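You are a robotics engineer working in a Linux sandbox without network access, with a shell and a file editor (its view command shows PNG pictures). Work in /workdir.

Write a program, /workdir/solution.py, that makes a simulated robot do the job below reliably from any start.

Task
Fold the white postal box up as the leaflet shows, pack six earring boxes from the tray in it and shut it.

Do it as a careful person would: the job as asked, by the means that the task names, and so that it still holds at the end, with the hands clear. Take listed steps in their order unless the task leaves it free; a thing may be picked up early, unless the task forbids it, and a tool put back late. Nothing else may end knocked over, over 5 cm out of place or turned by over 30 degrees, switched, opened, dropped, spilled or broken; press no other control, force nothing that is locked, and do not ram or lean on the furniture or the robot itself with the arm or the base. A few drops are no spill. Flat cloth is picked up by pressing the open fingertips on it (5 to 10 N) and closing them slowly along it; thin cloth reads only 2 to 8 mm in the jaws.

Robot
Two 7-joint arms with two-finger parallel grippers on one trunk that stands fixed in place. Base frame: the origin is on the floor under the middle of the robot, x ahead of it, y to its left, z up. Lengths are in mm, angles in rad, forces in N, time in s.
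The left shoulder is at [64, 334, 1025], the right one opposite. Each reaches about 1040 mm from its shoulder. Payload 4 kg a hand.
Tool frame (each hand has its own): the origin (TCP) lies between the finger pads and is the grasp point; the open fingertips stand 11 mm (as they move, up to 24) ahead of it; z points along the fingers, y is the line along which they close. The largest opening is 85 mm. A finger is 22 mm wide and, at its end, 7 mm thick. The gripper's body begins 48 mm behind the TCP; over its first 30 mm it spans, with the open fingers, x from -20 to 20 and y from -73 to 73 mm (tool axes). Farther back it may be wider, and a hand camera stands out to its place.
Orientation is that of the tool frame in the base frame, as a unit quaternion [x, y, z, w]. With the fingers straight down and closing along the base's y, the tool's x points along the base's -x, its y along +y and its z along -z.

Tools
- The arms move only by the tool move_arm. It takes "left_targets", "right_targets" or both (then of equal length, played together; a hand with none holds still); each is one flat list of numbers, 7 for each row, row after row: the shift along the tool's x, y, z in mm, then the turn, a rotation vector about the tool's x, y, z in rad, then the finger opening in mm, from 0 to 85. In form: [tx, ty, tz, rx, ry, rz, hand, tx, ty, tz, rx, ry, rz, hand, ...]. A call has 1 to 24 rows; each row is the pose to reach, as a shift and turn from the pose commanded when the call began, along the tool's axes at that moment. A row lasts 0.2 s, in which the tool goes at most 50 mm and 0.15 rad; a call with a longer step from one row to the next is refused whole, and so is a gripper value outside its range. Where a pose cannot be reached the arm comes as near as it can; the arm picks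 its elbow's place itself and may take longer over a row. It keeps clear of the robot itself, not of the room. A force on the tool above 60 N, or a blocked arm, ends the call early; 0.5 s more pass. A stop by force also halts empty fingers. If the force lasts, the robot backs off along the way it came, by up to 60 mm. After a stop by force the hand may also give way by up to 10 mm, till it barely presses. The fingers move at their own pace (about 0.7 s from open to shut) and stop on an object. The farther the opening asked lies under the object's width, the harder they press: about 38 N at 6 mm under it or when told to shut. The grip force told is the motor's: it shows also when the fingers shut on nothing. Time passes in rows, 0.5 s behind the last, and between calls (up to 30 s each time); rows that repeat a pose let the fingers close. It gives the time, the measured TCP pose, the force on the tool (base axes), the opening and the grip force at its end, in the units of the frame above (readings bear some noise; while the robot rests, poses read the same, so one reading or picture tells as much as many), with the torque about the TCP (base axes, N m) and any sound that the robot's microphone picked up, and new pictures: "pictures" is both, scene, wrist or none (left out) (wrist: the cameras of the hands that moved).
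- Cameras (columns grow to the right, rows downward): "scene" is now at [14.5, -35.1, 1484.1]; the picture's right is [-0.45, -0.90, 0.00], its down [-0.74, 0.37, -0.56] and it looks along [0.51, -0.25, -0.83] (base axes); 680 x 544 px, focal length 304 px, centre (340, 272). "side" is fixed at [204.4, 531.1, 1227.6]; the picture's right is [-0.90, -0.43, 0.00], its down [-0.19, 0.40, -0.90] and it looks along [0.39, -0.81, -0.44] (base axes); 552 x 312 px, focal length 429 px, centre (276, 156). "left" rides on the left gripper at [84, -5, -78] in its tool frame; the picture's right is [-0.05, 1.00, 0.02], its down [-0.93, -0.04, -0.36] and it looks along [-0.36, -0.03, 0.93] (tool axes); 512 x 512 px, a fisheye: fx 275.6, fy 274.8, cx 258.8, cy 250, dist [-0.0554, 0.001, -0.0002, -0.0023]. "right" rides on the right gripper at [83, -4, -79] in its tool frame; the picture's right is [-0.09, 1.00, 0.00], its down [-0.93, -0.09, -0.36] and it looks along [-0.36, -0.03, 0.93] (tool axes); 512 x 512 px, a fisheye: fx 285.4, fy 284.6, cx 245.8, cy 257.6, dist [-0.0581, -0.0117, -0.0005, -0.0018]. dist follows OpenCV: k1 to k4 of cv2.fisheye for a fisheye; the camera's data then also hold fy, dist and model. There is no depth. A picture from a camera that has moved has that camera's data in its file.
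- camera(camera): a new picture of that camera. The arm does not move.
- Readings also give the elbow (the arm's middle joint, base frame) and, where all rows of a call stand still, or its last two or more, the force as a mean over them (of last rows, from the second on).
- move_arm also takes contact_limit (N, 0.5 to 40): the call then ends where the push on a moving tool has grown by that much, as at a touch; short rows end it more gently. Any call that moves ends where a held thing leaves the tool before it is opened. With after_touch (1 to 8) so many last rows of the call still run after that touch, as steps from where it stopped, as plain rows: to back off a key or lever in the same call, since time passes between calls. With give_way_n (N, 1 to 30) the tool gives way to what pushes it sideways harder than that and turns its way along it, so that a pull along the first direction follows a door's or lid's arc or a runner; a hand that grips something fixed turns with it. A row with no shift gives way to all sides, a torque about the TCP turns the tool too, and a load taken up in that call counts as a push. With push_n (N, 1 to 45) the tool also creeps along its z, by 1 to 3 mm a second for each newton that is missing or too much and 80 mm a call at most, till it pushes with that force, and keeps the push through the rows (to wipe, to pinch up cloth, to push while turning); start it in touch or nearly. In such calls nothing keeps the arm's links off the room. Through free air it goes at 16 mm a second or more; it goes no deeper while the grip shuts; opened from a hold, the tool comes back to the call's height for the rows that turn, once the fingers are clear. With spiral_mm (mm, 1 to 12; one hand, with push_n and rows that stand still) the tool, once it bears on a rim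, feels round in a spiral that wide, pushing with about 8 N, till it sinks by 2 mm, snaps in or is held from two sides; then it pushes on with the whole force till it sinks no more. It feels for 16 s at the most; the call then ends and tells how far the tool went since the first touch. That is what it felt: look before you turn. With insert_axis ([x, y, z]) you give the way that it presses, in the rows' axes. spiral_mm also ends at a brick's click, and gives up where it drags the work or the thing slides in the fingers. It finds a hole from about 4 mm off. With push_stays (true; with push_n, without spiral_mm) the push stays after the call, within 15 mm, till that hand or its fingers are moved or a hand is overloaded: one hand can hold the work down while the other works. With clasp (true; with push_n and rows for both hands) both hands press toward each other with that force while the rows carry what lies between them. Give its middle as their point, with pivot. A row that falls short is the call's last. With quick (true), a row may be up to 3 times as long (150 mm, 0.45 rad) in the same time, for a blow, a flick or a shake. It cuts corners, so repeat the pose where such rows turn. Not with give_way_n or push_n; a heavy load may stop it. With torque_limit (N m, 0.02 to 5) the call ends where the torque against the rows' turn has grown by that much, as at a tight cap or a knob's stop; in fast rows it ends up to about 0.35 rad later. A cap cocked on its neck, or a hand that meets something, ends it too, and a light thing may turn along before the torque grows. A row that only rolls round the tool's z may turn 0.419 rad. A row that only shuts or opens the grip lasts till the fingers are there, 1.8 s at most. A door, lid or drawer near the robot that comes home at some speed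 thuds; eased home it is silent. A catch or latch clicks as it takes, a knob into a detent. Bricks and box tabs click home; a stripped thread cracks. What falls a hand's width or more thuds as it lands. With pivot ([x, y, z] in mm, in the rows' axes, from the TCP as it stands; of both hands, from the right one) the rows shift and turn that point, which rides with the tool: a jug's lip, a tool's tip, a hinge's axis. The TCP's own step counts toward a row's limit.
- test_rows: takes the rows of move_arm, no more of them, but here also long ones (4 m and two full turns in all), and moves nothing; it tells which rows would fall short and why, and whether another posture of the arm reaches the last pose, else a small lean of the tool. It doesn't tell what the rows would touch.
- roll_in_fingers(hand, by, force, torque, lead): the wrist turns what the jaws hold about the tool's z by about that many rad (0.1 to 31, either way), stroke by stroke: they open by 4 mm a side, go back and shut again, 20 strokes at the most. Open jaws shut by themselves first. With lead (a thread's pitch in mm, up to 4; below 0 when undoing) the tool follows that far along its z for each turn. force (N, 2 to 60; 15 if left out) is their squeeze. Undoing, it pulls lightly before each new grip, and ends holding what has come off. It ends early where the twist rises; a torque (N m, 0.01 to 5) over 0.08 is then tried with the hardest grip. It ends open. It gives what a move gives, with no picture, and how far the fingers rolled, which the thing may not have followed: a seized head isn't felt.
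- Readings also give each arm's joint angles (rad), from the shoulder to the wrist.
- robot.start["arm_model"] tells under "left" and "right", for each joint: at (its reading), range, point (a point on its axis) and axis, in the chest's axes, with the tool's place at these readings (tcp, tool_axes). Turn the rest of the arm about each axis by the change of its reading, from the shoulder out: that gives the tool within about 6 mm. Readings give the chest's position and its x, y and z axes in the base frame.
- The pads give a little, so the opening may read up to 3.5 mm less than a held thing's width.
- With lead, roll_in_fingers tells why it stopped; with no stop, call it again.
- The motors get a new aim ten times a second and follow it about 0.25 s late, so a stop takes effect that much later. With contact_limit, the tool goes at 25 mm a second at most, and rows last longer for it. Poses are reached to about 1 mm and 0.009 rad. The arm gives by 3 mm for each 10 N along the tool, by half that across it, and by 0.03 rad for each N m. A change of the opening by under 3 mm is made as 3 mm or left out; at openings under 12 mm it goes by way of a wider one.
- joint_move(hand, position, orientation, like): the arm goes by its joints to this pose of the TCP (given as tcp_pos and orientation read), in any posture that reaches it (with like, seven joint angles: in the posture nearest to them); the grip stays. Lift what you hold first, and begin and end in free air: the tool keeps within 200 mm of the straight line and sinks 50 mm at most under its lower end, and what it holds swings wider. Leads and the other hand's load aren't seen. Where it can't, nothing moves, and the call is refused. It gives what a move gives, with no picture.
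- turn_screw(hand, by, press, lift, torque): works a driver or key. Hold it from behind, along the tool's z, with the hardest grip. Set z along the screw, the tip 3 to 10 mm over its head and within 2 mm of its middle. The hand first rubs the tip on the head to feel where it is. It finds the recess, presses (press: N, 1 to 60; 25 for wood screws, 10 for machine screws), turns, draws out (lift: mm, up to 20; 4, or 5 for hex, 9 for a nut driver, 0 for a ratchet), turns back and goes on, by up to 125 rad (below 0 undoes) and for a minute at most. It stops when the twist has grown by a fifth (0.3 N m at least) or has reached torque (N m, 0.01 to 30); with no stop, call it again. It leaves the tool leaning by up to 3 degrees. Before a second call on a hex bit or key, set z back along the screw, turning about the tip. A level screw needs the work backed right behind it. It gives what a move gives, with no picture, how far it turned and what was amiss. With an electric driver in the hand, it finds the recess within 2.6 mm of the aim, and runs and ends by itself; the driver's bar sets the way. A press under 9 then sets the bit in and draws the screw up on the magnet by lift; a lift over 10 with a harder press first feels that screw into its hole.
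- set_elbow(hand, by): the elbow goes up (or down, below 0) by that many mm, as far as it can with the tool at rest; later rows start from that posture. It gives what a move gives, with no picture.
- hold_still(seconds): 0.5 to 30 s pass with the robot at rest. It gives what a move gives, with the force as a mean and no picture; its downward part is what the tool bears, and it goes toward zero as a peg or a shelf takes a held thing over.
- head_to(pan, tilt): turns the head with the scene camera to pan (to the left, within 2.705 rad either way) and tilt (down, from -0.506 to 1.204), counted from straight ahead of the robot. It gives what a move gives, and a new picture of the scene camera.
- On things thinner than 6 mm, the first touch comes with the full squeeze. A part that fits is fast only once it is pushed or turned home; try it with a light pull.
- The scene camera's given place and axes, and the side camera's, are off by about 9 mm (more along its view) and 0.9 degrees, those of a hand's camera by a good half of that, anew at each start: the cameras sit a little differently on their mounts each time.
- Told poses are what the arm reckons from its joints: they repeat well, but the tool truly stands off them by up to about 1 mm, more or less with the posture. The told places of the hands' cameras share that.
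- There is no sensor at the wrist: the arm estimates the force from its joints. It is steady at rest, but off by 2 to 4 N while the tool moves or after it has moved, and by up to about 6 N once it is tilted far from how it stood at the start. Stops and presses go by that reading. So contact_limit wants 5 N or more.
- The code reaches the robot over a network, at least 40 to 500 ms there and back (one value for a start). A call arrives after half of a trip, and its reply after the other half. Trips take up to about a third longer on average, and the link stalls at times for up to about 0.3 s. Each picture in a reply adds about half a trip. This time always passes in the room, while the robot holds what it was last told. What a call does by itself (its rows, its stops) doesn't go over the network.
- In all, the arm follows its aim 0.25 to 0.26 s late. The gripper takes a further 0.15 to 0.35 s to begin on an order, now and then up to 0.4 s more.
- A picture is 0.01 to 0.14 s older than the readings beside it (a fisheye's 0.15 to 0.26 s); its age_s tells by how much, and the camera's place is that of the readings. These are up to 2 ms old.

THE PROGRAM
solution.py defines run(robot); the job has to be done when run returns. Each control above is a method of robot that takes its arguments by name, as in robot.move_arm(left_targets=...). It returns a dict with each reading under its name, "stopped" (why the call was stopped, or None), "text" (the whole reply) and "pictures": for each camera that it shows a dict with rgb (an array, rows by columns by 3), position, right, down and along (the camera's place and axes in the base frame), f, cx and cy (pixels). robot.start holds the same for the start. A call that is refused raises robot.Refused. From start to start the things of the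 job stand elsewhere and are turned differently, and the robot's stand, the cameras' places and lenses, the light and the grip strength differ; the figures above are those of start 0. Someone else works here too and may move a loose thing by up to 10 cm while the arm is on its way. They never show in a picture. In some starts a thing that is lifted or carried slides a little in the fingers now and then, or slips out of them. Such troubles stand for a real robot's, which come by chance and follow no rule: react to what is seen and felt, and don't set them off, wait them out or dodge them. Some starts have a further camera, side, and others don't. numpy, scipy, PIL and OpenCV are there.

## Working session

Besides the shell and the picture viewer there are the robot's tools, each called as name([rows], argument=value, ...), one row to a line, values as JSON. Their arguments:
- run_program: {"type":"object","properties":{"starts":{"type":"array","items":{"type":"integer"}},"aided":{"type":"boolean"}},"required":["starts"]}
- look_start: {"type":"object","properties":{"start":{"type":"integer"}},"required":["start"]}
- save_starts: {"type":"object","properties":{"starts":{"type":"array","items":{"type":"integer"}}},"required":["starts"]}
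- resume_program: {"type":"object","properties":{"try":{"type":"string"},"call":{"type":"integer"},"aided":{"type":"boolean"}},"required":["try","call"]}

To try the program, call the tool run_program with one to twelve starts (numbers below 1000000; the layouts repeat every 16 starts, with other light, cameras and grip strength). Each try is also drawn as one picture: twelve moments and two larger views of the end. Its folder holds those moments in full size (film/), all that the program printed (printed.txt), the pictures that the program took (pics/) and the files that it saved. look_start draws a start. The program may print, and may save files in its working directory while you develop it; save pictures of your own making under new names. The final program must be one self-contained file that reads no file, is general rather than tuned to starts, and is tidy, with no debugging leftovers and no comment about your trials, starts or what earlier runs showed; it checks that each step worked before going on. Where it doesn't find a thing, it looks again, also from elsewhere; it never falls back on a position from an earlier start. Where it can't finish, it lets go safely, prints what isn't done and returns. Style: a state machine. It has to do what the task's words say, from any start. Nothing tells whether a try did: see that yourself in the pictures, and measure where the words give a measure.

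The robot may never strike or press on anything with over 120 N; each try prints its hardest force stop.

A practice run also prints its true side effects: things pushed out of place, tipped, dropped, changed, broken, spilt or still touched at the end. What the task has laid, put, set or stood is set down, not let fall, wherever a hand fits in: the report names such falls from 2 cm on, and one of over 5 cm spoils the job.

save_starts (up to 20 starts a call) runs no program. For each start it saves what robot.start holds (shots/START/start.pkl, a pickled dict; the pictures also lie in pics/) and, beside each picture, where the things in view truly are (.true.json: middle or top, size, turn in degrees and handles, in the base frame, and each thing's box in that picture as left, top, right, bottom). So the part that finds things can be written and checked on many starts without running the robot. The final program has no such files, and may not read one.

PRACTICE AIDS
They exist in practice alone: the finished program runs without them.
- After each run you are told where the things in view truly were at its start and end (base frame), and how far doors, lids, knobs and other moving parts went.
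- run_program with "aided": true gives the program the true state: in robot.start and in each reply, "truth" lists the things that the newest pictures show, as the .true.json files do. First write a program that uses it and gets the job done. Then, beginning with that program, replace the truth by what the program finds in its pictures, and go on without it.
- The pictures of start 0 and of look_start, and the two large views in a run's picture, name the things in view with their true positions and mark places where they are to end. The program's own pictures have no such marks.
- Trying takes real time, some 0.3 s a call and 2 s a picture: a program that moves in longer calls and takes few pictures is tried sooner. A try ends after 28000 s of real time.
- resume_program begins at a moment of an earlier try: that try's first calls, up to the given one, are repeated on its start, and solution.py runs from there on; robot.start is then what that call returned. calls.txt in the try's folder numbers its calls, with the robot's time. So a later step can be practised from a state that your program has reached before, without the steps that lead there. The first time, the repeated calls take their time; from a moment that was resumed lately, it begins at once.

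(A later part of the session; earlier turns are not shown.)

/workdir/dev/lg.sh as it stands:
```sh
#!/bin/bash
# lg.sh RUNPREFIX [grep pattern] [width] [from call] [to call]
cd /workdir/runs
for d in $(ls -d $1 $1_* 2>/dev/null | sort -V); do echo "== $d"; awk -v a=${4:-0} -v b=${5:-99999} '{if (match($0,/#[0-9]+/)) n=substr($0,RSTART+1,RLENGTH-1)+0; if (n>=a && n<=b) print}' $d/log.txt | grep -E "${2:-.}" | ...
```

resume_program(try="057_start127", call=194, aided=true)

```text
start 127: the program ran to its end; ended at 680 s after 152 calls; force stops 0; side effects: none; picture: runs/070_start127/film.png
truly, at the start (base frame, mm): white postal box middle [435.0, 22.0, 749.0], turned -40.0 degrees; earring box middle [477.0, -218.0, 760.0], turned 115.0 degrees; white postal box inside top [436.0, 23.0, 751.0], turned -40.0 degrees; earring box middle [611.0, -289.0, 760.0], turned 38.0 degrees; earring box middle [532.0, -298.0, 760.0], turned 164.0 degrees; earring box middle [467.0, -283.0, 760.0], turned -119.0 degrees; earring box middle [546.0, -224.0, 760.0], turned -74.0 degrees; earring box middle [608.0, -222.0, 760.0], turned -31.0 degrees; white postal box left side middle [350.0, 92.0, 749.0], turned to 0.0 degrees (shut 90.0, open 0.0); white postal box front wall middle [379.0, -46.0, 749.0], turned to -0.0 degrees (shut 90.0, open 0.0); white postal box left front ear middle [294.0, 24.0, 749.0], turned to 0.0 degrees (shut 90.0, open 0.0); white postal box wall top middle [365.0, -62.0, 749.0], turned to -0.0 degrees (shut 90.0, open 0.0); white postal box inner wall middle [351.0, -79.0, 749.0], turned to 0.0 degrees (shut 90.0, open 0.0); white postal box back wall middle [491.0, 90.0, 749.0], turned to -0.0 degrees (shut 90.0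, open 0.0); white postal box left back ear middle [406.0, 159.0, 749.0], turned to 0.0 degrees (shut 90.0, open 0.0); white postal box right side middle [520.0, -48.0, 749.0], turned to 0.0 degrees (shut 90.0, open 0.0)
truly, at the end (base frame, mm): white postal box middle [423.0, 20.0, 750.0], turned 4.0 degrees; earring box middle [477.0, -218.0, 760.0], turned 115.0 degrees; white postal box inside top [423.0, 22.0, 751.0], turned 4.0 degrees; earring box middle [611.0, -289.0, 760.0], turned 38.0 degrees; earring box middle [532.0, -298.0, 760.0], turned 164.0 degrees; earring box middle [467.0, -283.0, 760.0], turned -119.0 degrees; earring box middle [546.0, -224.0, 760.0], turned -74.0 degrees; earring box middle [608.0, -222.0, 760.0], turned -31.0 degrees; white postal box left side middle [332.0, 14.0, 768.0], turned to 90.5 degrees (shut 90.0, open 0.0); white postal box wall top middle [428.0, -46.0, 786.0], turned to 91.3 degrees (shut 90.0, open 0.0); white postal box left front ear middle [359.0, -50.0, 768.0], turned to 89.5 degrees (shut 90.0, open 0.0); white postal box inner wall middle [427.0, -42.0, 768.0], turned to 87.6 degrees (shut 90.0, open 0.0); white postal box front wall middle [428.0, -49.0, 768.0], turned to 89.2 degrees (shut 90.0, open 0.0); white postal box left back ear middle [315.0, 96.0, 768.0], turned to -34.6 degrees (shut 90.0, open 0.0); white postal box right front ear middle [496.0, -41.0, 768.0], turned to 89.5 degrees (shut 90.0, open 0.0); white postal box back wall middle [418.0, 108.0, 750.0], turned to -0.2 degrees (shut 90.0, open 0.0)
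truly, parts that move: white postal box left side turns from 90 (shut) to 0 (open) degrees: 0 at the start, 0 to 92 on the way, 90.5 at the end; white postal box front wall turns from 90 (shut) to 0 (open) degrees: -0 at the start, -0 to 91.7 on the way, 89.2 at the end; white postal box left front ear turns from 90 (shut) to 0 (open) degrees: 0 at the start, 0 to 108.2 on the way, 89.5 at the end; white postal box wall top turns from 90 (shut) to 0 (open) degrees: -0 at the start, -0 to 98 on the way, 91.3 at the end; white postal box inner wall turns from 90 (shut) to 0 (open) degrees: 0 at the start, 0 to 108.7 on the way, 87.6 at the end; white postal box back wall turns from 90 (shut) to 0 (open) degrees: -0 at the start, -0.2 to 1.1 on the way, -0.2 at the end; white postal box left back ear turns from 90 (shut) to 0 (open) degrees: 0 at the start, -34.7 to 0 on the way, -34.6 at the end; white postal box right side turns from 90 (shut) to 0 (open) degrees: 0 at the start, 0 to 91.1 on the way, 90.7 at the end
roll_front: forced
roll_front: forced
roll_front: the inner wall has not come over
```

```bash
cd /workdir/dev; ./lg.sh 070 'roll|lock|found|TROU|nudge|hold' 200 | grep -v STATE
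```

```text
== 070_start127
#203 hold | l [49.7 -0.5 6 ] e=[0 0 0] f=[-1.6 3.5 41.5] g=0
#206 rolling gap=38 | r [-122.9 0.2 52.8] e=[-0.2 0.1 0.5] f=[-0.1 -0.9 1.3] g=37.6 || {y=25 front=63.4}
#207 rolling gap=38 | r [-95.1 0.5 55.5] e=[-0.5 -0.1 -0.1] f=[0 -1.2 1.4] g=37.6 || {inner=3.4 top=4.4 front=82}
#208 rolling gap=38 | r [-74.2 0.4 53 ] e=[-0.3 -1.1 0.4] f=[-1 -3.9 3 ] g=38 || {inner=8.4 top=10.8 front=91 rfe=95.6}
#209 rolling gap=38 | r [-62.9 0.5 47.1] e=[-0.5 -0.6 1.1] f=[-0.5 -2.5 5.1] g=38.4 || {top=36.7 inner=12.4 lfe=108.2 rfe=108.1}
#210 rolling gap=38 | r [-60.9 0.3 39.8] e=[-0.4 1.6 2.5] f=[-1.6 -0.6 7.1] g=38.8 || {top=58.4 lfe=106.3 rfe=106.1}
#212 rolling gap=29.4 | r [-57.1 -0.3 28.7] e=[0.3 0.6 0.7] f=[-0.7 1.1 5.8] g=30.8 || {top=93.4 inner=7.7 lfe=96 rfe=95.9}
#212 half rolled | r [-57.1 -0.3 28.7] e=[0.3 0.6 0.7] f=[-0.7 1.1 5.8] g=30.8
#212 TROUBLE text=forced ERR -0.4,1.8,-0.6
 at [('roll_front', 1280)]
#218 found score=0.66 share=0.87 ERR -0.4,1.8,-0.6
#227 hold | l [48.7 0.1 6.1] e=[0 0 0] f=[-1.4 4.1 41.2] g=0 || {x=422 front=52}
#231 nudge | r [-37.4 91.3 14 ] e=[0.2 0.6 0 ] f=[0.6 1.4 0.3] g=3.2 || {top=49.8}
#232 nudged | r [-37.6 91.5 13.4] e=[-0 0.4 -0.6] f=[0.2 1.5 -0.5] g=20
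#236 nudge | r [-37.6 -91.8 13.3] e=[0.3 0.4 -0.7] f=[2.1 0.5 1.1] g=3.2
#237 nudged | r [-37.5 -90.8 13.8] e=[-0.8 0.4 -0.2] f=[0.2 0.4 0.3] g=20
#241 rolling gap=38 | r [-99 0.4 51.2] e=[-0.4 -0.3 0.7] f=[-0.4 0.9 0.9] g=38 || {yaw=94 top=52.2 front=59.8}
#242 rolling gap=38 | r [-79.4 0.2 49.7] e=[-0.1 -0.8 0.6] f=[-0.7 -0.9 2.5] g=38 || {top=58.1 front=74.7}
#243 rolling gap=38 | r [-65.5 0.6 44.4] e=[-0.6 -0.8 0.5] f=[-0.2 -0.4 2.7] g=38 || {top=63.2 inner=2.2 front=85.5}
#244 rolling gap=38 | r [-58.6 0.6 46 ] e=[-0.6 -0.5 0.6] f=[0.7 0.1 3 ] g=38 || {top=64.2 front=86.4}
#245 rolling gap=38 | r [-62.6 1.2 38 ] e=[-1.1 -0.2 0.7] f=[-0.9 1.8 4.2] g=38.4 || {top=83.8 inner=5.5 front=77.2}
#246 rolling gap=29.4 | r [-57.7 1.3 29.4] e=[-1.3 -0.1 1.4] f=[-0.3 0.9 4.9] g=30 || {top=94.6 inner=7.7 front=88.7 lfe=100.6 rfe=95.5}
#246 half rolled | r [-57.7 1.3 29.4] e=[-1.3 -0.1 1.4] f=[-0.3 0.9 4.9] g=30
#247 rolling gap=27 | r [-58.3 1 26.9] e=[-1 0.1 6.9] f=[-3.9 -1.8 14.9] g=28.4 || {inner=17 lfe=98.3 rfe=94.3}
#249 rolling gap=24 | r [-59.6 -0.3 14.9] e=[0.3 -0 1.4] f=[-1.4 -0.6 6 ] g=25.2 || {top=98 inner=44.8 front=87.8 lfe=90.5 rfe=90.1}
#250 rolling gap=25.5 | r [-59.2 -0.7 2.8] e=[0.8 -0.4 4.8] f=[-1.7 -3.3 12.5] g=26.4 || {inner=53.8}
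#250 TROUBLE text=forced ERR -0.9,0.8,0.4
 at [('roll_front', 1283)]
#256 found score=0.72 share=0.78 ERR -0.9,0.8,0.4
#265 hold | l [49.9 -0.5 5.7] e=[0 0 0] f=[-2.2 5.4 40.7] g=0 || {y=24 front=52.2}
#269 nudge | r [-37.8 91.3 13.4] e=[0.2 0.2 -0.6] f=[0.4 0.3 -0.6] g=3.2 || {ls=89.7 lfe=89.5}
#270 nudged | r [-37.9 91.3 13.2] e=[0.2 0.1 -0.8] f=[-0.5 1.1 -0.6] g=20
#274 nudge | r [-37.9 -91.7 14.1] e=[0.2 0.1 0.1] f=[2.5 0.8 -0.4] g=2.8 || {y=23}
#275 nudged | r [-37.7 -91.1 14.4] e=[-0.4 0.2 0.4] f=[0 1 -1.2] g=20 || {x=423}
#279 rolling gap=38 | r [-87.3 0.2 42.1] e=[-0.2 0.2 -0.2] f=[0.4 -0.1 1.8] g=38 || {top=63.9 front=56}
#280 rolling gap=38 | r [-64.5 -0.6 41.4] e=[0.6 0.6 -0.6] f=[0.4 -1.4 -0.1] g=38.4 || {inner=28.1 front=73.1}
#281 rolling gap=38 | r [-55.5 -0.8 35.7] e=[0.9 -1.1 -0.3] f=[0.6 -3.6 4 ] g=38.8 || {top=59.6 front=87.7}
#282 rolling gap=38 | r [-55.5 -0.4 34.9] e=[0.4 -0.6 0.2] f=[0.7 -2.4 4.3] g=38.8 || {top=61}
#283 rolling gap=38 | r [-61.8 -0.3 27.3] e=[0.3 0.5 -0 ] f=[-1.2 0.2 2.4] g=38 || {top=79.8 inner=33.5 front=75.8}
#284 rolling gap=25.4 | r [-61.3 -0.5 22.8] e=[0.6 -1.7 2.3] f=[-0.6 -4.1 8.3] g=29.2 || {top=68 inner=63 front=79.8}
#284 half rolled | r [-61.3 -0.5 22.8] e=[0.6 -1.7 2.3] f=[-0.6 -4.1 8.3] g=29.2
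#285 rolling gap=27 | r [-59.3 -0.7 20.8] e=[0.8 -0.8 0.9] f=[0 -3.4 4.2] g=28.4 || {top=81.3 inner=49.4 front=86.8}
#286 rolling gap=24 | r [-60 -1.2 14.9] e=[1.2 -0.3 1.4] f=[-0.1 -1.8 4.7] g=25.2 || {top=93.5 front=89.2}
#287 rolling gap=25.5 | r [-56.5 0.1 1.9] e=[-0.3 2.2 3.9] f=[-3.1 1.1 9.1] g=35.6 || {inner=57.8 front=86.4 top=74.5}
#288 rolling gap=19 | r [-57.3 -0 1.7] e=[-0.3 4.2 -0.3] f=[-1 4.5 1.7] g=35.2 || {inner=61.1 front=85.4 top=72.7}
#289 rolling gap=14 | r [-58.9 -0 3.5] e=[-0.4 6.1 -1.5] f=[-0.5 8.3 -1.3] g=34.8 || {tip=1 inner=65.8 front=82.8 top=71.1 back=1.00 rfe=89}
#290 rolling gap=9 | r [-59.8 -0.1 3.4] e=[-0.6 8.7 -1.6] f=[0 13.4 -3.1] g=34.4 || {y=22 inner=70.9 top=67.1}
#291 rolled force=18.6 | r [-61.1 0.2 3.9] e=[-0.8 7.4 -1.1] f=[-0.1 10.5 -2.4] g=33.2 || {inner=78.8 top=60.8}
#291 TROUBLE text=the inner wall has not come over ERR -1,3.1,0.3
 at [('roll_front', 1288)]
#298 found score=0.76 share=0.77 ERR -0,3.1,0.3 || {x=422 tip=0}
#307 hold | l [49 -1.1 6 ] e=[0 0 0] f=[-0.8 6.2 40.4] g=0 || {x=423 y=21 front=52.2}
#311 nudge | r [-38.3 90.7 13.8] e=[0.8 -0.2 -0.2] f=[2.9 2 -0.2] g=3.2
#312 nudged | r [-38.1 92.2 13.8] e=[-0.7 -0.1 -0.2] f=[0.4 1.3 0.2] g=20
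#316 nudge | r [-38.5 -92.4 14.7] e=[0.9 -0.4 0.7] f=[1.7 1.9 0.7] g=2.8
#317 nudged | r [-38.7 -91.2 14.1] e=[-0.3 -0.7 0.1] f=[0 1.1 0.3] g=20
#321 rolling gap=38 | r [-87.5 0.3 42.2] e=[-0.3 -0 -0.1] f=[-0.1 0.1 1.8] g=37.6 || {y=20}
#322 rolling gap=38 | r [-65.6 -0.1 42.2] e=[0.1 -0.6 0.2] f=[1.7 -1.2 0.5] g=38.4 || {front=71.8}
#323 rolling gap=38 | r [-56.2 -0.2 37 ] e=[0.3 -1.8 1 ] f=[0.6 -2.8 2.7] g=38.4 || {front=87.3}
#324 rolling gap=38 | r [-56.4 -0.2 35.8] e=[0.3 -1.4 1.2] f=[0.5 -2.1 2 ] g=38.4
#325 rolling gap=38 | r [-63 0.2 27.5] e=[-0.2 -0.8 0.2] f=[-0.5 0.7 1.9] g=38 || {top=70.2 inner=46.9 front=72.2}
#326 rolling gap=25.4 | r [-62 1.2 23.3] e=[-1.1 -2.5 2.9] f=[-2.2 -4.1 10.5] g=30 || {top=52.3 inner=79.2 front=77.4}
#326 half rolled | r [-62 1.2 23.3] e=[-1.1 -2.5 2.9] f=[-2.2 -4.1 10.5] g=30
#327 rolling gap=27 | r [-60.8 0.8 20.6] e=[-0.6 -2.4 0.6] f=[-1.1 -2.7 4.1] g=28.8 || {top=68.5 inner=67.1 front=81.9}
#329 rolling gap=24 | r [-60.8 0.1 13.7] e=[-0 -1.2 0.2] f=[-1.2 -2.4 3.9] g=25.2 || {top=84.5 inner=62.5 front=86.5}
#330 rolling gap=25.5 | r [-60.3 -0.6 2.9] e=[0.7 -1.5 4.9] f=[-1.6 -2.7 9.9] g=25.6 || {inner=64.3 front=89.2 top=88.8}
#331 rolling gap=19 | r [-62.3 -0.4 3.3] e=[0.4 -0.7 1.3] f=[0.4 -1.3 2.6] g=21.2 || {inner=74.9 top=85.9}
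#332 rolling gap=14 | r [-64.3 -0.3 5.1] e=[0.2 0.7 0.1] f=[2 3.9 -2 ] g=18 || {tip=1 inner=87.1 front=88.1 top=79.2}
#333 rolling gap=9 | r [-67.2 -0.2 4.5] e=[0.1 1.3 -0.5] f=[2.5 5.4 -2.7] g=11.6 || {tip=0 inner=105.7 front=89.4 top=70.5}
#334 rolled force=17.2 | r [-68.7 -0.1 4.2] e=[0.1 -0.2 -0.8] f=[1.9 3 -1.7] g=9.2 || {inner=108.7 top=71.5}
#341 locked clicks=2 | r [-62.2 -0.1 38.5] e=[-0.1 1.8 9.5] f=[-2.8 1 17 ] g=0 || {top=91.1 inner=87.8}
```

```bash
cd /workdir/dev && ls -la && wc -l p*.py d_wrap.py build.py && cat build.py
```

```text
total 248
drwxr-xr-x 2 agent agent  4096 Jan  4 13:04 .
drwxr-xr-x 7 agent agent  4096 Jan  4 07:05 ..
-rwxr-xr-x 1 agent agent  1283 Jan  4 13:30 build.py
-rw-r--r-- 1 agent agent  5111 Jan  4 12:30 d_wrap.py
-rw-r--r-- 1 agent agent  2474 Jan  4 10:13 devlib.py
-rw-r--r-- 1 agent agent   894 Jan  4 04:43 e1.py
-rw-r--r-- 1 agent agent  1687 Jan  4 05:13 e2.py
-rw-r--r-- 1 agent agent  1185 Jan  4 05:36 e3.py
-rw-r--r-- 1 agent agent  1074 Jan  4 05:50 e4.py
-rw-r--r-- 1 agent agent   175 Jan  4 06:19 e5.py
-rw-r--r-- 1 agent agent   508 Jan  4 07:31 e6.py
-rw-r--r-- 1 agent agent    90 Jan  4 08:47 e7.py
-rw-r--r-- 1 agent agent   309 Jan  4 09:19 ed.py
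-rwxr-xr-x 1 agent agent   315 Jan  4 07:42 last.sh
-rwxr-xr-x 1 agent agent   430 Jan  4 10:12 lg.sh
-rw-r--r-- 1 agent agent  3534 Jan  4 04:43 lib0.py
-rw-r--r-- 1 agent agent  5518 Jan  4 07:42 lib1.py
-rw-r--r-- 1 agent agent 20879 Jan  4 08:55 lib2.py
-rw-r--r-- 1 agent agent  1048 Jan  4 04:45 mont.py
-rw-r--r-- 1 agent agent  1024 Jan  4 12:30 p0_head.py
-rw-r--r-- 1 agent agent  6451 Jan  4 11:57 p1_model.py
-rw-r--r-- 1 agent agent 12077 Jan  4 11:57 p2_vision.py
-rw-r--r-- 1 agent agent  5071 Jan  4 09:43 p3_search.py
-rw-r--r-- 1 agent agent  3299 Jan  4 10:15 p3_t_cases.py
-rw-r--r-- 1 agent agent  9392 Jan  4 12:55 p4_arms.py
-rw-r--r-- 1 agent agent 39840 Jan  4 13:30 p5_job.py
-rw-r--r-- 1 agent agent   715 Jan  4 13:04 peek.py
-rw-r--r-- 1 agent agent  1172 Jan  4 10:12 sv.py
-rw-r--r-- 1 agent agent  1231 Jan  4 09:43 t1.py
-rw-r--r-- 1 agent agent   470 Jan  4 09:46 t2.py
-rw-r--r-- 1 agent agent   971 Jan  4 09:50 t3.py
-rw-r--r-- 1 agent agent   655 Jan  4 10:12 t4.py
-rw-r--r-- 1 agent agent   667 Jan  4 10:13 t5.py
-rw-r--r-- 1 agent agent  1567 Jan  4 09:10 t6.py
-rw-r--r-- 1 agent agent  2026 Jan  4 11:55 t7.py
-rw-r--r-- 1 agent agent   920 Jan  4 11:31 t8.py
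-rw-r--r-- 1 agent agent   704 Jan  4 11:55 t9.py
-rw-r--r-- 1 agent agent  1226 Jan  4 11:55 ta.py
-rw-r--r-- 1 agent agent   587 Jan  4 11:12 tr.py
-rw-r--r-- 1 agent agent   976 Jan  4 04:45 vis0.py
   52 p0_head.py
  142 p1_model.py
  240 p2_vision.py
   93 p3_search.py
   66 p3_t_cases.py
  191 p4_arms.py
  807 p5_job.py
   14 peek.py
   87 d_wrap.py
   22 build.py
 1714 total
#!/usr/bin/env python3
"""build.py [--stop STATE] [--resume RUN STATE [k]] [--final] [--nokeep]"""
import sys, re, os
os.chdir('/workdir/dev')
a=sys.argv[1:]
src=''.join(open(f).read() for f in sorted(os.listdir('.')) if re.match(r'p\d_.*\.py$',f))
if '--final' in a:
    src=re.sub(r"    def note\(self.*\n        pass\n\n","",src)
    src=re.sub(r"(?m)^ *self\.note\(.*\n","",src)
    src=re.sub(r"(?m)^.*# dev$\n","",src)
else:
    stop=a[a.index('--stop')+1] if '--stop' in a else None
    res={}
    for i in [i for i,x in enumerate(a) if x=='--resume']:
        run,state=a[i+1],a[i+2]
        k=int(a[i+3]) if len(a)>i+3 and a[i+3].isdigit() else 0
        l=[l.split() for l in open(f'../runs/{run}/states.txt') if l.split()[1]==state][k]
        t=[int(re.search(r't=(\d+)',x)[1]) for x in open(f'../runs/{run}/log.txt') if x.startswith(f'#{l[0]} t=')][0]
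        res[t]=(state,l[2],int(l[0])); print(run,'resume at call',l[0])
    src+=f'\nSTOP={stop!r}\nRESUME={res!r}\nMAXT={a[a.index("--maxt")+1] if "--maxt" in a else 99}\nPEEK={dict(x.split(":") for x in a[a.index("--peek")+1].split(",")) if "--peek" in a else {}}\nFORCE={"--force" in a}\nKEEP={"--nokeep" not in a}\n'+open('d_wrap.py').read()
open('../solution.py','w').write(src)
compile(src,'solution.py','exec')
```

```bash
cd /workdir/dev && sed -n 1,420p p5_job.py
```

```text
# ---------------------------------------------------------------- the job

PLACE = {'x': 20, 'y': 20, 'yaw': 5}
END = {'front': -1, 'back': 1}
MIDDLE = 57.  # u of the blank's middle
TRAVEL = 160.  # height at which the hands pass over the things on the table
BERTHS = [(29, 50, 180), (29, -50, 180), (-16, 50, 180), (-16, -50, 180), (-23, 0, -90), (32, 0, -90)]  # u, v, azimuth
CARRY = 45.  # height at which a case passes over the front wall
HEAD_VIEWS = (0, 0.98), (-0.5, 0.9), (0.5, 0.9)
STEPS = ['find_blank', 'calibrate', 'fold_first_side', 'fold_second_side', 'fold_front_ears', 'raise_front', 'roll_front',
         'lock_front', 'fold_back_ears', 'raise_back', 'fold_far_wing', 'fold_near_wing', 'fold_tuck', 'pick_case',
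         'place_case', 'shut_lid', 'check_lid']
SHUT = {'back': 87, 'lid': 93, 'tuck': 87, 'left wing': 95, 'right wing': 95, 'left back ear': 92, 'right back ear': 92}
SPRUNG = [{'back': back, 'lid': lid, 'tuck': 55} for back, lid in ((40, 5), (50, 25), (52, 45))]
TRIES = 5


@dataclasses.dataclass
class Flap:
    """A part of the blank that one hand folds up from the table."""
    name: str
    crease: tuple  # the point of its crease at which the hand works
    out: float  # the way in which it lies from there
    length: float
    gap: float  # the opening of the hand
    bite: float  # how far the hand is aimed into its cut edge

    def spots(self):
        """Where the fingers and the hand's camera need room."""
        return [(*(self.crease + (self.length + d) * toward(self.out) + k * toward(self.out + 90)), 20, edge)
                for d, width, edge in ((6, 30, 10), (28, 30, OVERHANG), (70, 45, OVERHANG), (125, 45, OVERHANG))
                for k in (-width, 0, width)]

    def behind(self, angle, r, press=0., up=0.):
        """The point of its outer face at r from the crease, as (outward, up)."""
        return r * cos(angle) + CARD / 2 * sin(angle) - press, CARD / 2 * (1 - cos(angle)) + r * sin(angle) + up


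SIDES = {side: Flap(side + ' side', (0, 91.5 * s), 90 * s, 37, 50, 10) for side, s in SIGN.items()}
WINGS = {side: Flap(side + ' wing', (180, 88 * s), 90 * s, 26.5, 40, 11) for side, s in SIGN.items()}
FRONT = Flap('front', (-69, 0), 180, 79.2, 40, 6.5)
LID_SPOTS = (WINGS['left'].spots() + WINGS['right'].spots()
             + [(u, s * v, room, OVERHANG) for s in (1, -1)
                for u, v, room in ((-95, 15, 20), (256, 135, 35), (264, 70, 18), (300, 25, 25))])


def front_chain(front, top, inner, r, off):
    """The point of the inner wall at r from its crease and off its middle plane, as (outward, up)."""
    point, angle = np.array([0, CARD / 2]), 0
    for length, fold in ((37, front), (6, top), (r, inner)):
        angle += fold
        point = point + length * toward(angle)
    return point + off * toward(angle - 90)


def both(part, value):
    return {f'{side} {part}': value for side in HANDS}


class Job:
    def __init__(self, robot):
        self.robot, self.arms = robot, Arms(robot)
        self.box, self.table, self.mounts, self.sights = None, None, {}, {}
        self.whites, self.first, self.source, self.berth, self.taken = {}, None, None, None, None
        self.packed, self.state, self.failed, self.failures = 0, STEPS[0], None, collections.Counter()

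    # ---- looking

    def view(self, camera):
        arms = self.arms
        arms.wait(0.5)
        arms.take(self.robot.camera(camera=camera))
        solids = [solid for hand in HANDS for solid in
                  hand_solids(*arms.tool(hand), arms.gap(hand), None if hand == camera else arms.reply[hand + '_elbow'])]
        view = View(arms.reply['pictures'][camera], camera, self.mounts.get(camera), solids)
        if camera in HANDS:
            tcp, R = arms.tool(camera)
            self.sights[camera] = (view.eye - tcp) @ R, view.R @ [0, -sin(22), cos(22)] @ R
        return view

    def find_box(self, guesses, yaws, free, enough):
        """Look round with the head till enough of the box's outline is seen."""
        for pan, tilt in HEAD_VIEWS:
            self.robot.head_to(pan=pan, tilt=tilt)
            view = self.view('scene')
            box, score = max((search_box(guess, view, yaws) for guess in guesses), key=lambda found: found[1])
            box, share = fit_box(box, [view], free, spans=(5, 3, 2.5))
            self.note('found', score=score, share=share)
            if share > enough:
                self.box = box
                return
        raise Trouble('the box is not in sight')

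    def expect(self, changes):
        self.box = self.box.changed(changes)

    def enough(self):
        """The share of the outline that a hand's camera has to find; less once the head has looked too."""
        return 0.2 if self.failures[self.state] else 0.32

    def confirm(self, hand):
        """A last look from where the hand is, before it touches the box."""
        box, share = fit_box(self.box, [self.view(hand)], {'x': 3, 'y': 3, 'yaw': 1, **self.box.walls(3)}, spans=(12, 6, 4))
        moved = np.linalg.norm(box.at(0, 0) - self.box.at(0, 0))
        self.note('confirm', share=share, moved=moved)
        if share < self.enough() or moved > 8:
            raise Trouble('the box has moved')
        self.expect({name: box[name] for name in PLACE})

    def look_down(self, hand, point, distance, azimuth=0):
        """A picture with the point in the middle of the part that the fingers leave free."""
        arms, (eye, sight) = self.arms, self.sights[hand]
        R = attitude(azimuth, 0, 0)
        tips = point + R @ (finger_reach(85) * Z - eye - distance * sight)
        arms.over(hand, np.r_[tips, azimuth, 0, 0, 85], self.clear())
        return self.view(hand)

    def inspect(self, hand, creases, point=(0, 0), distance=290):
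        """Look down on the box: where it is, and how far these creases (name: least and most angle) are folded."""
        self.rise(hand)
        self.aside(OTHER[hand])
        failures = self.failures[self.state]
        view = self.look_down(hand, self.box.at(*(point + 35 * bool(failures) * toward(110 * failures))), distance)
        fits = []
        for box in self.box.stances():
            box, _ = fit_box(box, [view], {**PLACE, **box.walls(1.5), **dict.fromkeys(creases, 3)}, spans=(16, 8, 4))
            if creases:
                box = read_creases(box, view, self.table, creases)
            fits.append(fit_box(box, [view], {**PLACE, **dict.fromkeys(creases, 0.5)}, spans=(8, 4, 2.5)))
        box, share = max(fits, key=lambda fit: fit[1])
        self.note('inspect', shares=[round(fit[1], 2) for fit in fits], angles={name: box[name] for name in creases})
        if share < self.enough():
            raise Trouble('the box is not as expected')
        self.box = box
        return view

    def require(self, name, least, most):
        if not least <= self.box[name] <= most:
            raise Trouble(f'the {name} stands at {self.box[name]:.0f} degrees')

    def map_table(self):
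        self.aside(*HANDS)
        self.robot.head_to(pan=HEAD_VIEWS[0][0], tilt=HEAD_VIEWS[0][1])
        self.table = Table(self.view('scene'), self.box)

    # ---- moving about the box

    def pose(self, hand, point, azimuth, lean=(0, 0), gap=0., box=None):
        """A hand's pose from its values in the box's axes."""
        box = box or self.box
        at = box.at(*point)
        return np.r_[at, self.arms.azimuth(hand, at, azimuth + box['yaw']), turn(Z, box['yaw'])[:2, :2] @ lean, gap]

    def clear(self):
        return self.box['z'] + max(TRAVEL, self.box.height() + 30)

    def aside(self, *hands):
        self.arms.aside(*hands, z=self.clear())

    def rise(self, hand):
        self.arms.rise(hand, self.clear())

    def reach(self, hand, pose, height=None, look=False):
        """Go to the pose from above."""
        self.arms.over(hand, pose, self.box['z'] + height if height else self.clear())
        if look:
            point = self.box.local(pose[:3])
            self.arms.glide({hand: changed(pose, z=max(pose[2], self.box['z'] + 90))})
            self.confirm(hand)
            pose = np.r_[self.box.at(*point), pose[3:]]
        self.arms.settle(hand, pose)

    def hold(self, hand, point, away):
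        """Hold the card down at this point, with the hand leaning away from the work and toward its own side."""
        own = 90 * SIGN[hand] - self.box['yaw']
        self.reach(hand, self.pose(hand, (*point, 13), own, 20 * unit(0.4 * toward(away) + toward(own))), look=True)
        self.arms.press(hand)
        self.note('hold', hand)

    def pinch(self, hand, point, azimuth, thickness):
        """Take a wall between the fingers."""
        self.reach(hand, self.pose(hand, point, azimuth, gap=34), look=True)
        self.arms.grip(hand, 0)
        self.note('pinch', hand)
        if abs(self.arms.gap(hand) - thickness) > 0.7 * thickness:
            raise Trouble('the wall is not between the fingers')

    def make_room(self, spots):
        """Slide the box by a standing wall to where it lies handy and these spots round it have room."""
        self.map_table()
        outline = [(u, v, 18, OVERHANG) for u, v in self.box.footprint()] + [(0, 0, 0, 100)]
        start = self.box['x'], self.box['y'], 90 + wrap(self.box['yaw'] - 90)
        goal = self.table.best_place(outline + spots)
        self.note('room', now=self.table.cost(start, outline + spots), best=self.table.cost(goal, outline + spots), goal=goal)
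        if self.table.cost(start, outline + spots) < self.table.cost(goal, outline + spots) + 60:
            return
        self.set_upright()
        boxes = [self.box.changed(dict(zip(PLACE, place))) for place in self.table.way(start, goal, outline)]

        def way(hand, point, azimuth, _):
            return [self.pose(hand, point + Z / 2, azimuth, box=box) for box in boxes]

        grips = [(hand, (*SIDES[self.first].crease, 12), azimuth, CARD) for hand in HANDS for azimuth in (0, 180)]
        grip = min(grips, key=lambda grip: sum(self.arms.strain(grip[0], pose) + abs(pose[3]) / 100 for pose in way(*grip)))
        if self.box['front'] > 80:
            grip = 'right', (-66, 0, 24 if self.berth else 12), -90, 3 * CARD
        self.pinch(*grip)
        self.arms.move(grip[0], way(*grip), step=16, swing=5)
        self.box = boxes[-1]
        self.note('slid', grip[0])
        self.arms.grip(grip[0], 34)
        self.inspect(grip[0], {}, (40, 0))
        if np.linalg.norm(self.box.at(0, 0)[:2] - goal[:2]) > 10 or abs(self.box['yaw'] - goal[2]) > 6:
            raise Trouble('the box has not come along')

    # ---- folding

    def against(self, hand, flap, points):
        """Poses with the flanks of both fingers at these points (outward, up) from the flap's crease."""
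        return [self.pose(hand, (*(flap.crease + (d + 11) * toward(flap.out)), w), flap.out, gap=flap.gap) for d, w in points]

    def lift(self, hand, flap):
        """Press against the flap's cut edge and take it up by friction to 60 degrees."""
        arms, length, bite = self.arms, flap.length, flap.bite
        if self.box[flap.name] > 25:
            self.reach(hand, self.against(hand, flap, [flap.behind(self.box[flap.name], length, -10, -10)])[0])
            return
        self.reach(hand, self.against(hand, flap, [(length + 6, 7)])[0])
        arms.move(hand, self.against(hand, flap, [(length + 5, -2), (length - 5, -2)]), step=4)
        outward = toward(flap.out + self.box['yaw'])
        off = np.clip(arms.give(hand)[:2] @ outward - 5, -4, 4)
        self.note('edge', hand, off=off)
        self.expect({'x': self.box['x'] + off * outward[0], 'y': self.box['y'] + off * outward[1]})
        first = math.degrees(12 / length)
        loosen = [flap.behind(a, length, bite * cos(a), -0.6 * bite * sin(a)) for a in (first / 2, first, first, first / 2)]
        arms.move(hand, self.against(hand, flap, [(length - bite, -2)] * 2 + loosen + [(length + 4, 5)]), step=4)
        self.note('first', hand)
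        arc = [flap.behind(a, length, np.interp(a, (10, 25), (bite, 0.7 * bite)) * cos(a), -4 * sin(a))
               for a in (10, 20, 30, 45, 60)]
        arms.move(hand, self.against(hand, flap, [(length + 4, -1)] + [(length - bite, -1)] * 2 + arc), step=4 + length / 30)
        self.note('lift', hand)
        if arms.give(hand)[2] > 6:
            raise Trouble(f'the {flap.name} is jammed')

    def overfold(self, hand, flap, top):
        """Fold the lifted flap far over and keep it there, so that it springs back to upright."""
        r = 0.76 * flap.length
        way = [flap.behind(75, flap.length, 2, -7), flap.behind(90, r, 2)]
        way += [flap.behind(a, r - 5 * cos(a), 2 * sin(a), 1.5 * cos(a)) for a in np.linspace(105, top, 6)]
        self.arms.move(hand, self.against(hand, flap, way), step=5)
        self.note('top', hand)
        self.arms.wait(10)
        way = [flap.behind(a, r) for a in (140, 120, 100)] + [flap.behind(90, r, -22)]
        self.arms.move(hand, self.against(hand, flap, way), step=10)
        self.expect({flap.name: 0.58 * top})
        self.note('rest', hand)

    def side_strain(self, side, hand):
        flap = SIDES[side]
        pose = self.against(hand, flap, [(flap.length, 0)])[0]
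        across = max(0, -SIGN[hand] * sin(pose[3]) - 0.2)
        return self.arms.strain(hand, pose) + 100 * across + abs(pose[3] - self.arms.outward(hand, pose)) / 100

    def fold_side(self, side):
        flap = SIDES[side]
        hand = min(HANDS, key=lambda hand: self.side_strain(side, hand))
        self.note('side', side=side, hand=hand)
        self.aside(hand)
        apart = SIGN[hand] * sin(self.box['yaw'])
        flap = dataclasses.replace(flap, crease=(20 * apart, flap.crease[1]))
        self.hold(OTHER[hand], (-40 * apart, -40 * SIGN[side]), -flap.out)
        self.lift(hand, flap)
        self.overfold(hand, flap, 161 + 2 * self.failures[self.state])
        ears = [side + ' front ear', side + ' back ear']
        self.expect(dict.fromkeys(ears, -30))
        self.inspect(hand, {flap.name: (0, 115), **dict.fromkeys(ears, (-50, 15))}, (0, 40 * SIGN[side]))
        self.require(flap.name, 82, 112)

    def fold_ear(self, hand, side, end):
        """Swing an ear far in with the shut fingers."""
        su, sv = END[end], SIGN[side]

        def behind(angle, r, clear=0.):
            normal = toward(90 - angle)
            u, v = (66, 91.5) + r * toward(-angle) + (CARD / 2 + clear) * normal + (11, 7) * np.tanh(4 * normal)
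            return self.pose(hand, (su * u, sv * v, 14), 90 - 90 * su)

        name = f'{side} {end} ear'
        if self.box[name] >= 80:
            return
        self.reach(hand, behind(-55, 36, 8), height=70)
        self.arms.move(hand, [behind(a, np.interp(a, (60, 110), (38, 26))) for a in np.linspace(-55, 157, 20)], step=10)
        self.note('ear top', hand)
        self.arms.wait(10)
        self.arms.move(hand, [behind(a, 30, 3) for a in range(140, 50, -20)], step=20)
        self.expect({name: 94})
        self.note('ear rest', hand)

    def right_side(self, hand, side):
        """Set a side that has been drawn aside upright again, by a pinch."""
        self.reach(hand, self.pose(hand, (-38, SIDES[side].crease[1], 14), 180, gap=34), height=70)
        self.arms.grip(hand, 0)
        self.note('nudge', hand)
        self.arms.grip(hand, 20)
        self.note('nudged', hand)

    def check_ears(self, hand, end):
        self.inspect(hand, {**both('side', (60, 105)), **both(end + ' ear', (-45, 115))}, (30 * END[end], 0))
        for side in HANDS:
            self.require(side + ' side', 82, 112)
            self.require(f'{side} {end} ear', 80, 120)

    def corner(self, hand, point, lean, gap):
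        """The pose with the fingers' corners that face the box's middle at this point (u, w)."""
        u, w = point + 11 * SIGN[hand] * toward(-lean)
        return self.pose(hand, (u, 0, w), 90 - 90 * SIGN[hand], (lean, 0), gap)

    def on_lid(self, back, rise, r=95, lean=35, off=0):
        """The left hand's pose on the lid's outer face, at r from its crease."""
        off += CARD / 2 + max(0, 22 * sin(lean - rise))
        point = (69, CARD / 2) + 37 * toward(back) + r * toward(180 - rise) + off * toward(90 - rise)
        return self.corner('left', point, lean, 50)

    def set_upright(self):
        """Press the floor back down if the box rests on its open lid."""
        if self.box['on lid']:
            angles = np.linspace(self.box['back'] + 20, -4, 8)
            way = [self.pose('right', (69 - 60 * cos(a) + 8 * sin(a), 0, 6 + 60 * sin(a)), -90, (0.2 * a, 0)) for a in angles]
            self.aside('left')
            self.reach('right', way[0], look=True)
            self.arms.move('right', way, step=6)
            self.note('untipped', 'right')
            self.expect({'on lid': 0})
            self.inspect_lid('right')
            if self.box['on lid']:
                raise Trouble('the box does not stay upright')

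    def inspect_lid(self, hand, creases=()):
        return self.inspect(hand, {'back': (0, 70), **dict(creases)}, (130, 0), 330)

    def fold_wing(self, side):
        """The right hand presses the open lid to the table, which tips the box up, and the left folds the wing."""
        flap, s, arms = WINGS[side], SIGN[side], self.arms
        self.make_room(LID_SPOTS)
        way = [self.pose('right', (69 + 85 * cos(a) - 8 * sin(a), -35 * s, 12 + 85 * sin(a)), 0, (-28, 0))
               for a in np.linspace(10 if self.box['on lid'] else self.box['back'] + 20, 2, 8)]
        self.reach('right', way[0], look=True)
        arms.move('right', way, step=10)
        arms.press('right')
        self.note('tipped', 'right')
        self.expect({'on lid': 1})
        self.lift('left', flap)
        self.overfold('left', flap, 163 + 3 * self.failures[self.state])
        self.inspect_lid('left', {flap.name: (0, 120)})
        self.require(flap.name, 90, 125)

    def set_down(self, pose):
        """Lower the held case at this pose till it stands, and let go."""
        arms = self.arms
        arms.over('right', pose, self.box['z'] + CARRY + self.taken[1])
        height = arms.touch_down('right', self.box['z'] - 5)
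        self.note('down', 'right')
        if height > self.box['z'] + TRAY_FLOOR + self.taken[1] + 11 and pose is not self.taken[0]:
            raise Trouble('something lies where the earring box should go')
        arms.move('right', changed(arms.aim['right'], z=height + 0.3))
        arms.grip('right', CASE_SIDE + 6)
        self.taken = None
        arms.move('right', changed(arms.aim['right'], z=self.box['z'] + 50), step=15)

    def holds_case(self):
        return abs(self.arms.gap('right') - CASE_SIDE) < 1.3 and self.arms.reply['right_grip_force'] > 5

    def cases_in(self, view, point, reach):
        return find_cases(view, self.whites[view.name], self.box['z'] + TRAY_FLOOR + CASE_HEIGHT, square(point, reach))

    def cases_show(self):
        return bool(self.cases_in(self.view('scene'), self.box.at(0, 0), 130))

    def in_box(self, case):
        return (np.abs(self.box.local([*case[:2], 0])[:2]) < (62, 88)).all()

    def easiest(self, view, wanted, cases):
        """The wanted case that leaves the fingers most room, with the hand's azimuth in place of its yaw."""
        def bother(grip):
            others = [case for case in cases if np.linalg.norm(case[:2] - grip[:2]) > 1]
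            prints, beyond = finger_prints(grip, grip[2] + 90), finger_prints(grip, grip[2] + 90, (36, 41))
            rim = np.maximum(0, (tint(view.from_above(self.box['z'] + TRAY_RIM, beyond[None])[0]) - self.whites['right'])[..., 0])
            walls = min(abs(max(np.abs(self.box.local([*point, 0])[:2]) - (66, 91.5))) for point in prints)
            return (max(0, 4 - clearance(prints, others)) + max(0, 10 - walls) + 10 * rim.mean()
                    + abs(grip[2] - self.box['yaw'] + 150) / 200)

        return min((np.r_[case[:2], wrap(case[2], 45) + quarter] for case in wanted for quarter in (-90, 0)), key=bother)

    # ---- the states; each gives the name of the next

    def find_blank(self):
        self.let_go()
        guesses = [Box(x=500, z=self.arms.shoulder['left'][2] - drop) for drop in (240, 280, 320)]
        self.find_box(guesses, range(0, 360, 4), {**PLACE, 'z': 30}, 0.5)
        return 'calibrate'

    def calibrate(self):
        arms, views = self.arms, []
        middle = self.box.at(MIDDLE, 0)
        for hand in HANDS:
            for azimuth, height in ((-150, 150), (-40, 210), (70, 150)):
                azimuth = arms.azimuth(hand, middle, SIGN[hand] * azimuth)
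                arms.glide({hand: [np.r_[middle[:2] - 40 * toward(azimuth), middle[2] + height, azimuth, 0, 0, 85]] * 2})
                views.append(self.view(hand))
            arms.glide({hand: np.r_[middle + 50 * Z, azimuth, 0, 0, 0]})
            z = arms.touch_down(hand, middle[2] - 50) - CARD
            self.aside(hand)
        box, share = fit_box(self.box.changed({'z': z}), views, PLACE, spans=(24, 12, 6, 3, 2.5), remount=True)
        self.box = box
        scene = self.view('scene')
        fit_box(self.box, [scene], {}, spans=(10, 5, 2.5), remount=True)
        self.mounts = {view.name: view.mount for view in views + [scene]}
        for view in views + [scene]:
            rgb, seen = view.from_above(z, square(self.box.at(MIDDLE, 0), 60, 2))
            self.whites[view.name] = np.median(tint(rgb)[seen], 0)
```

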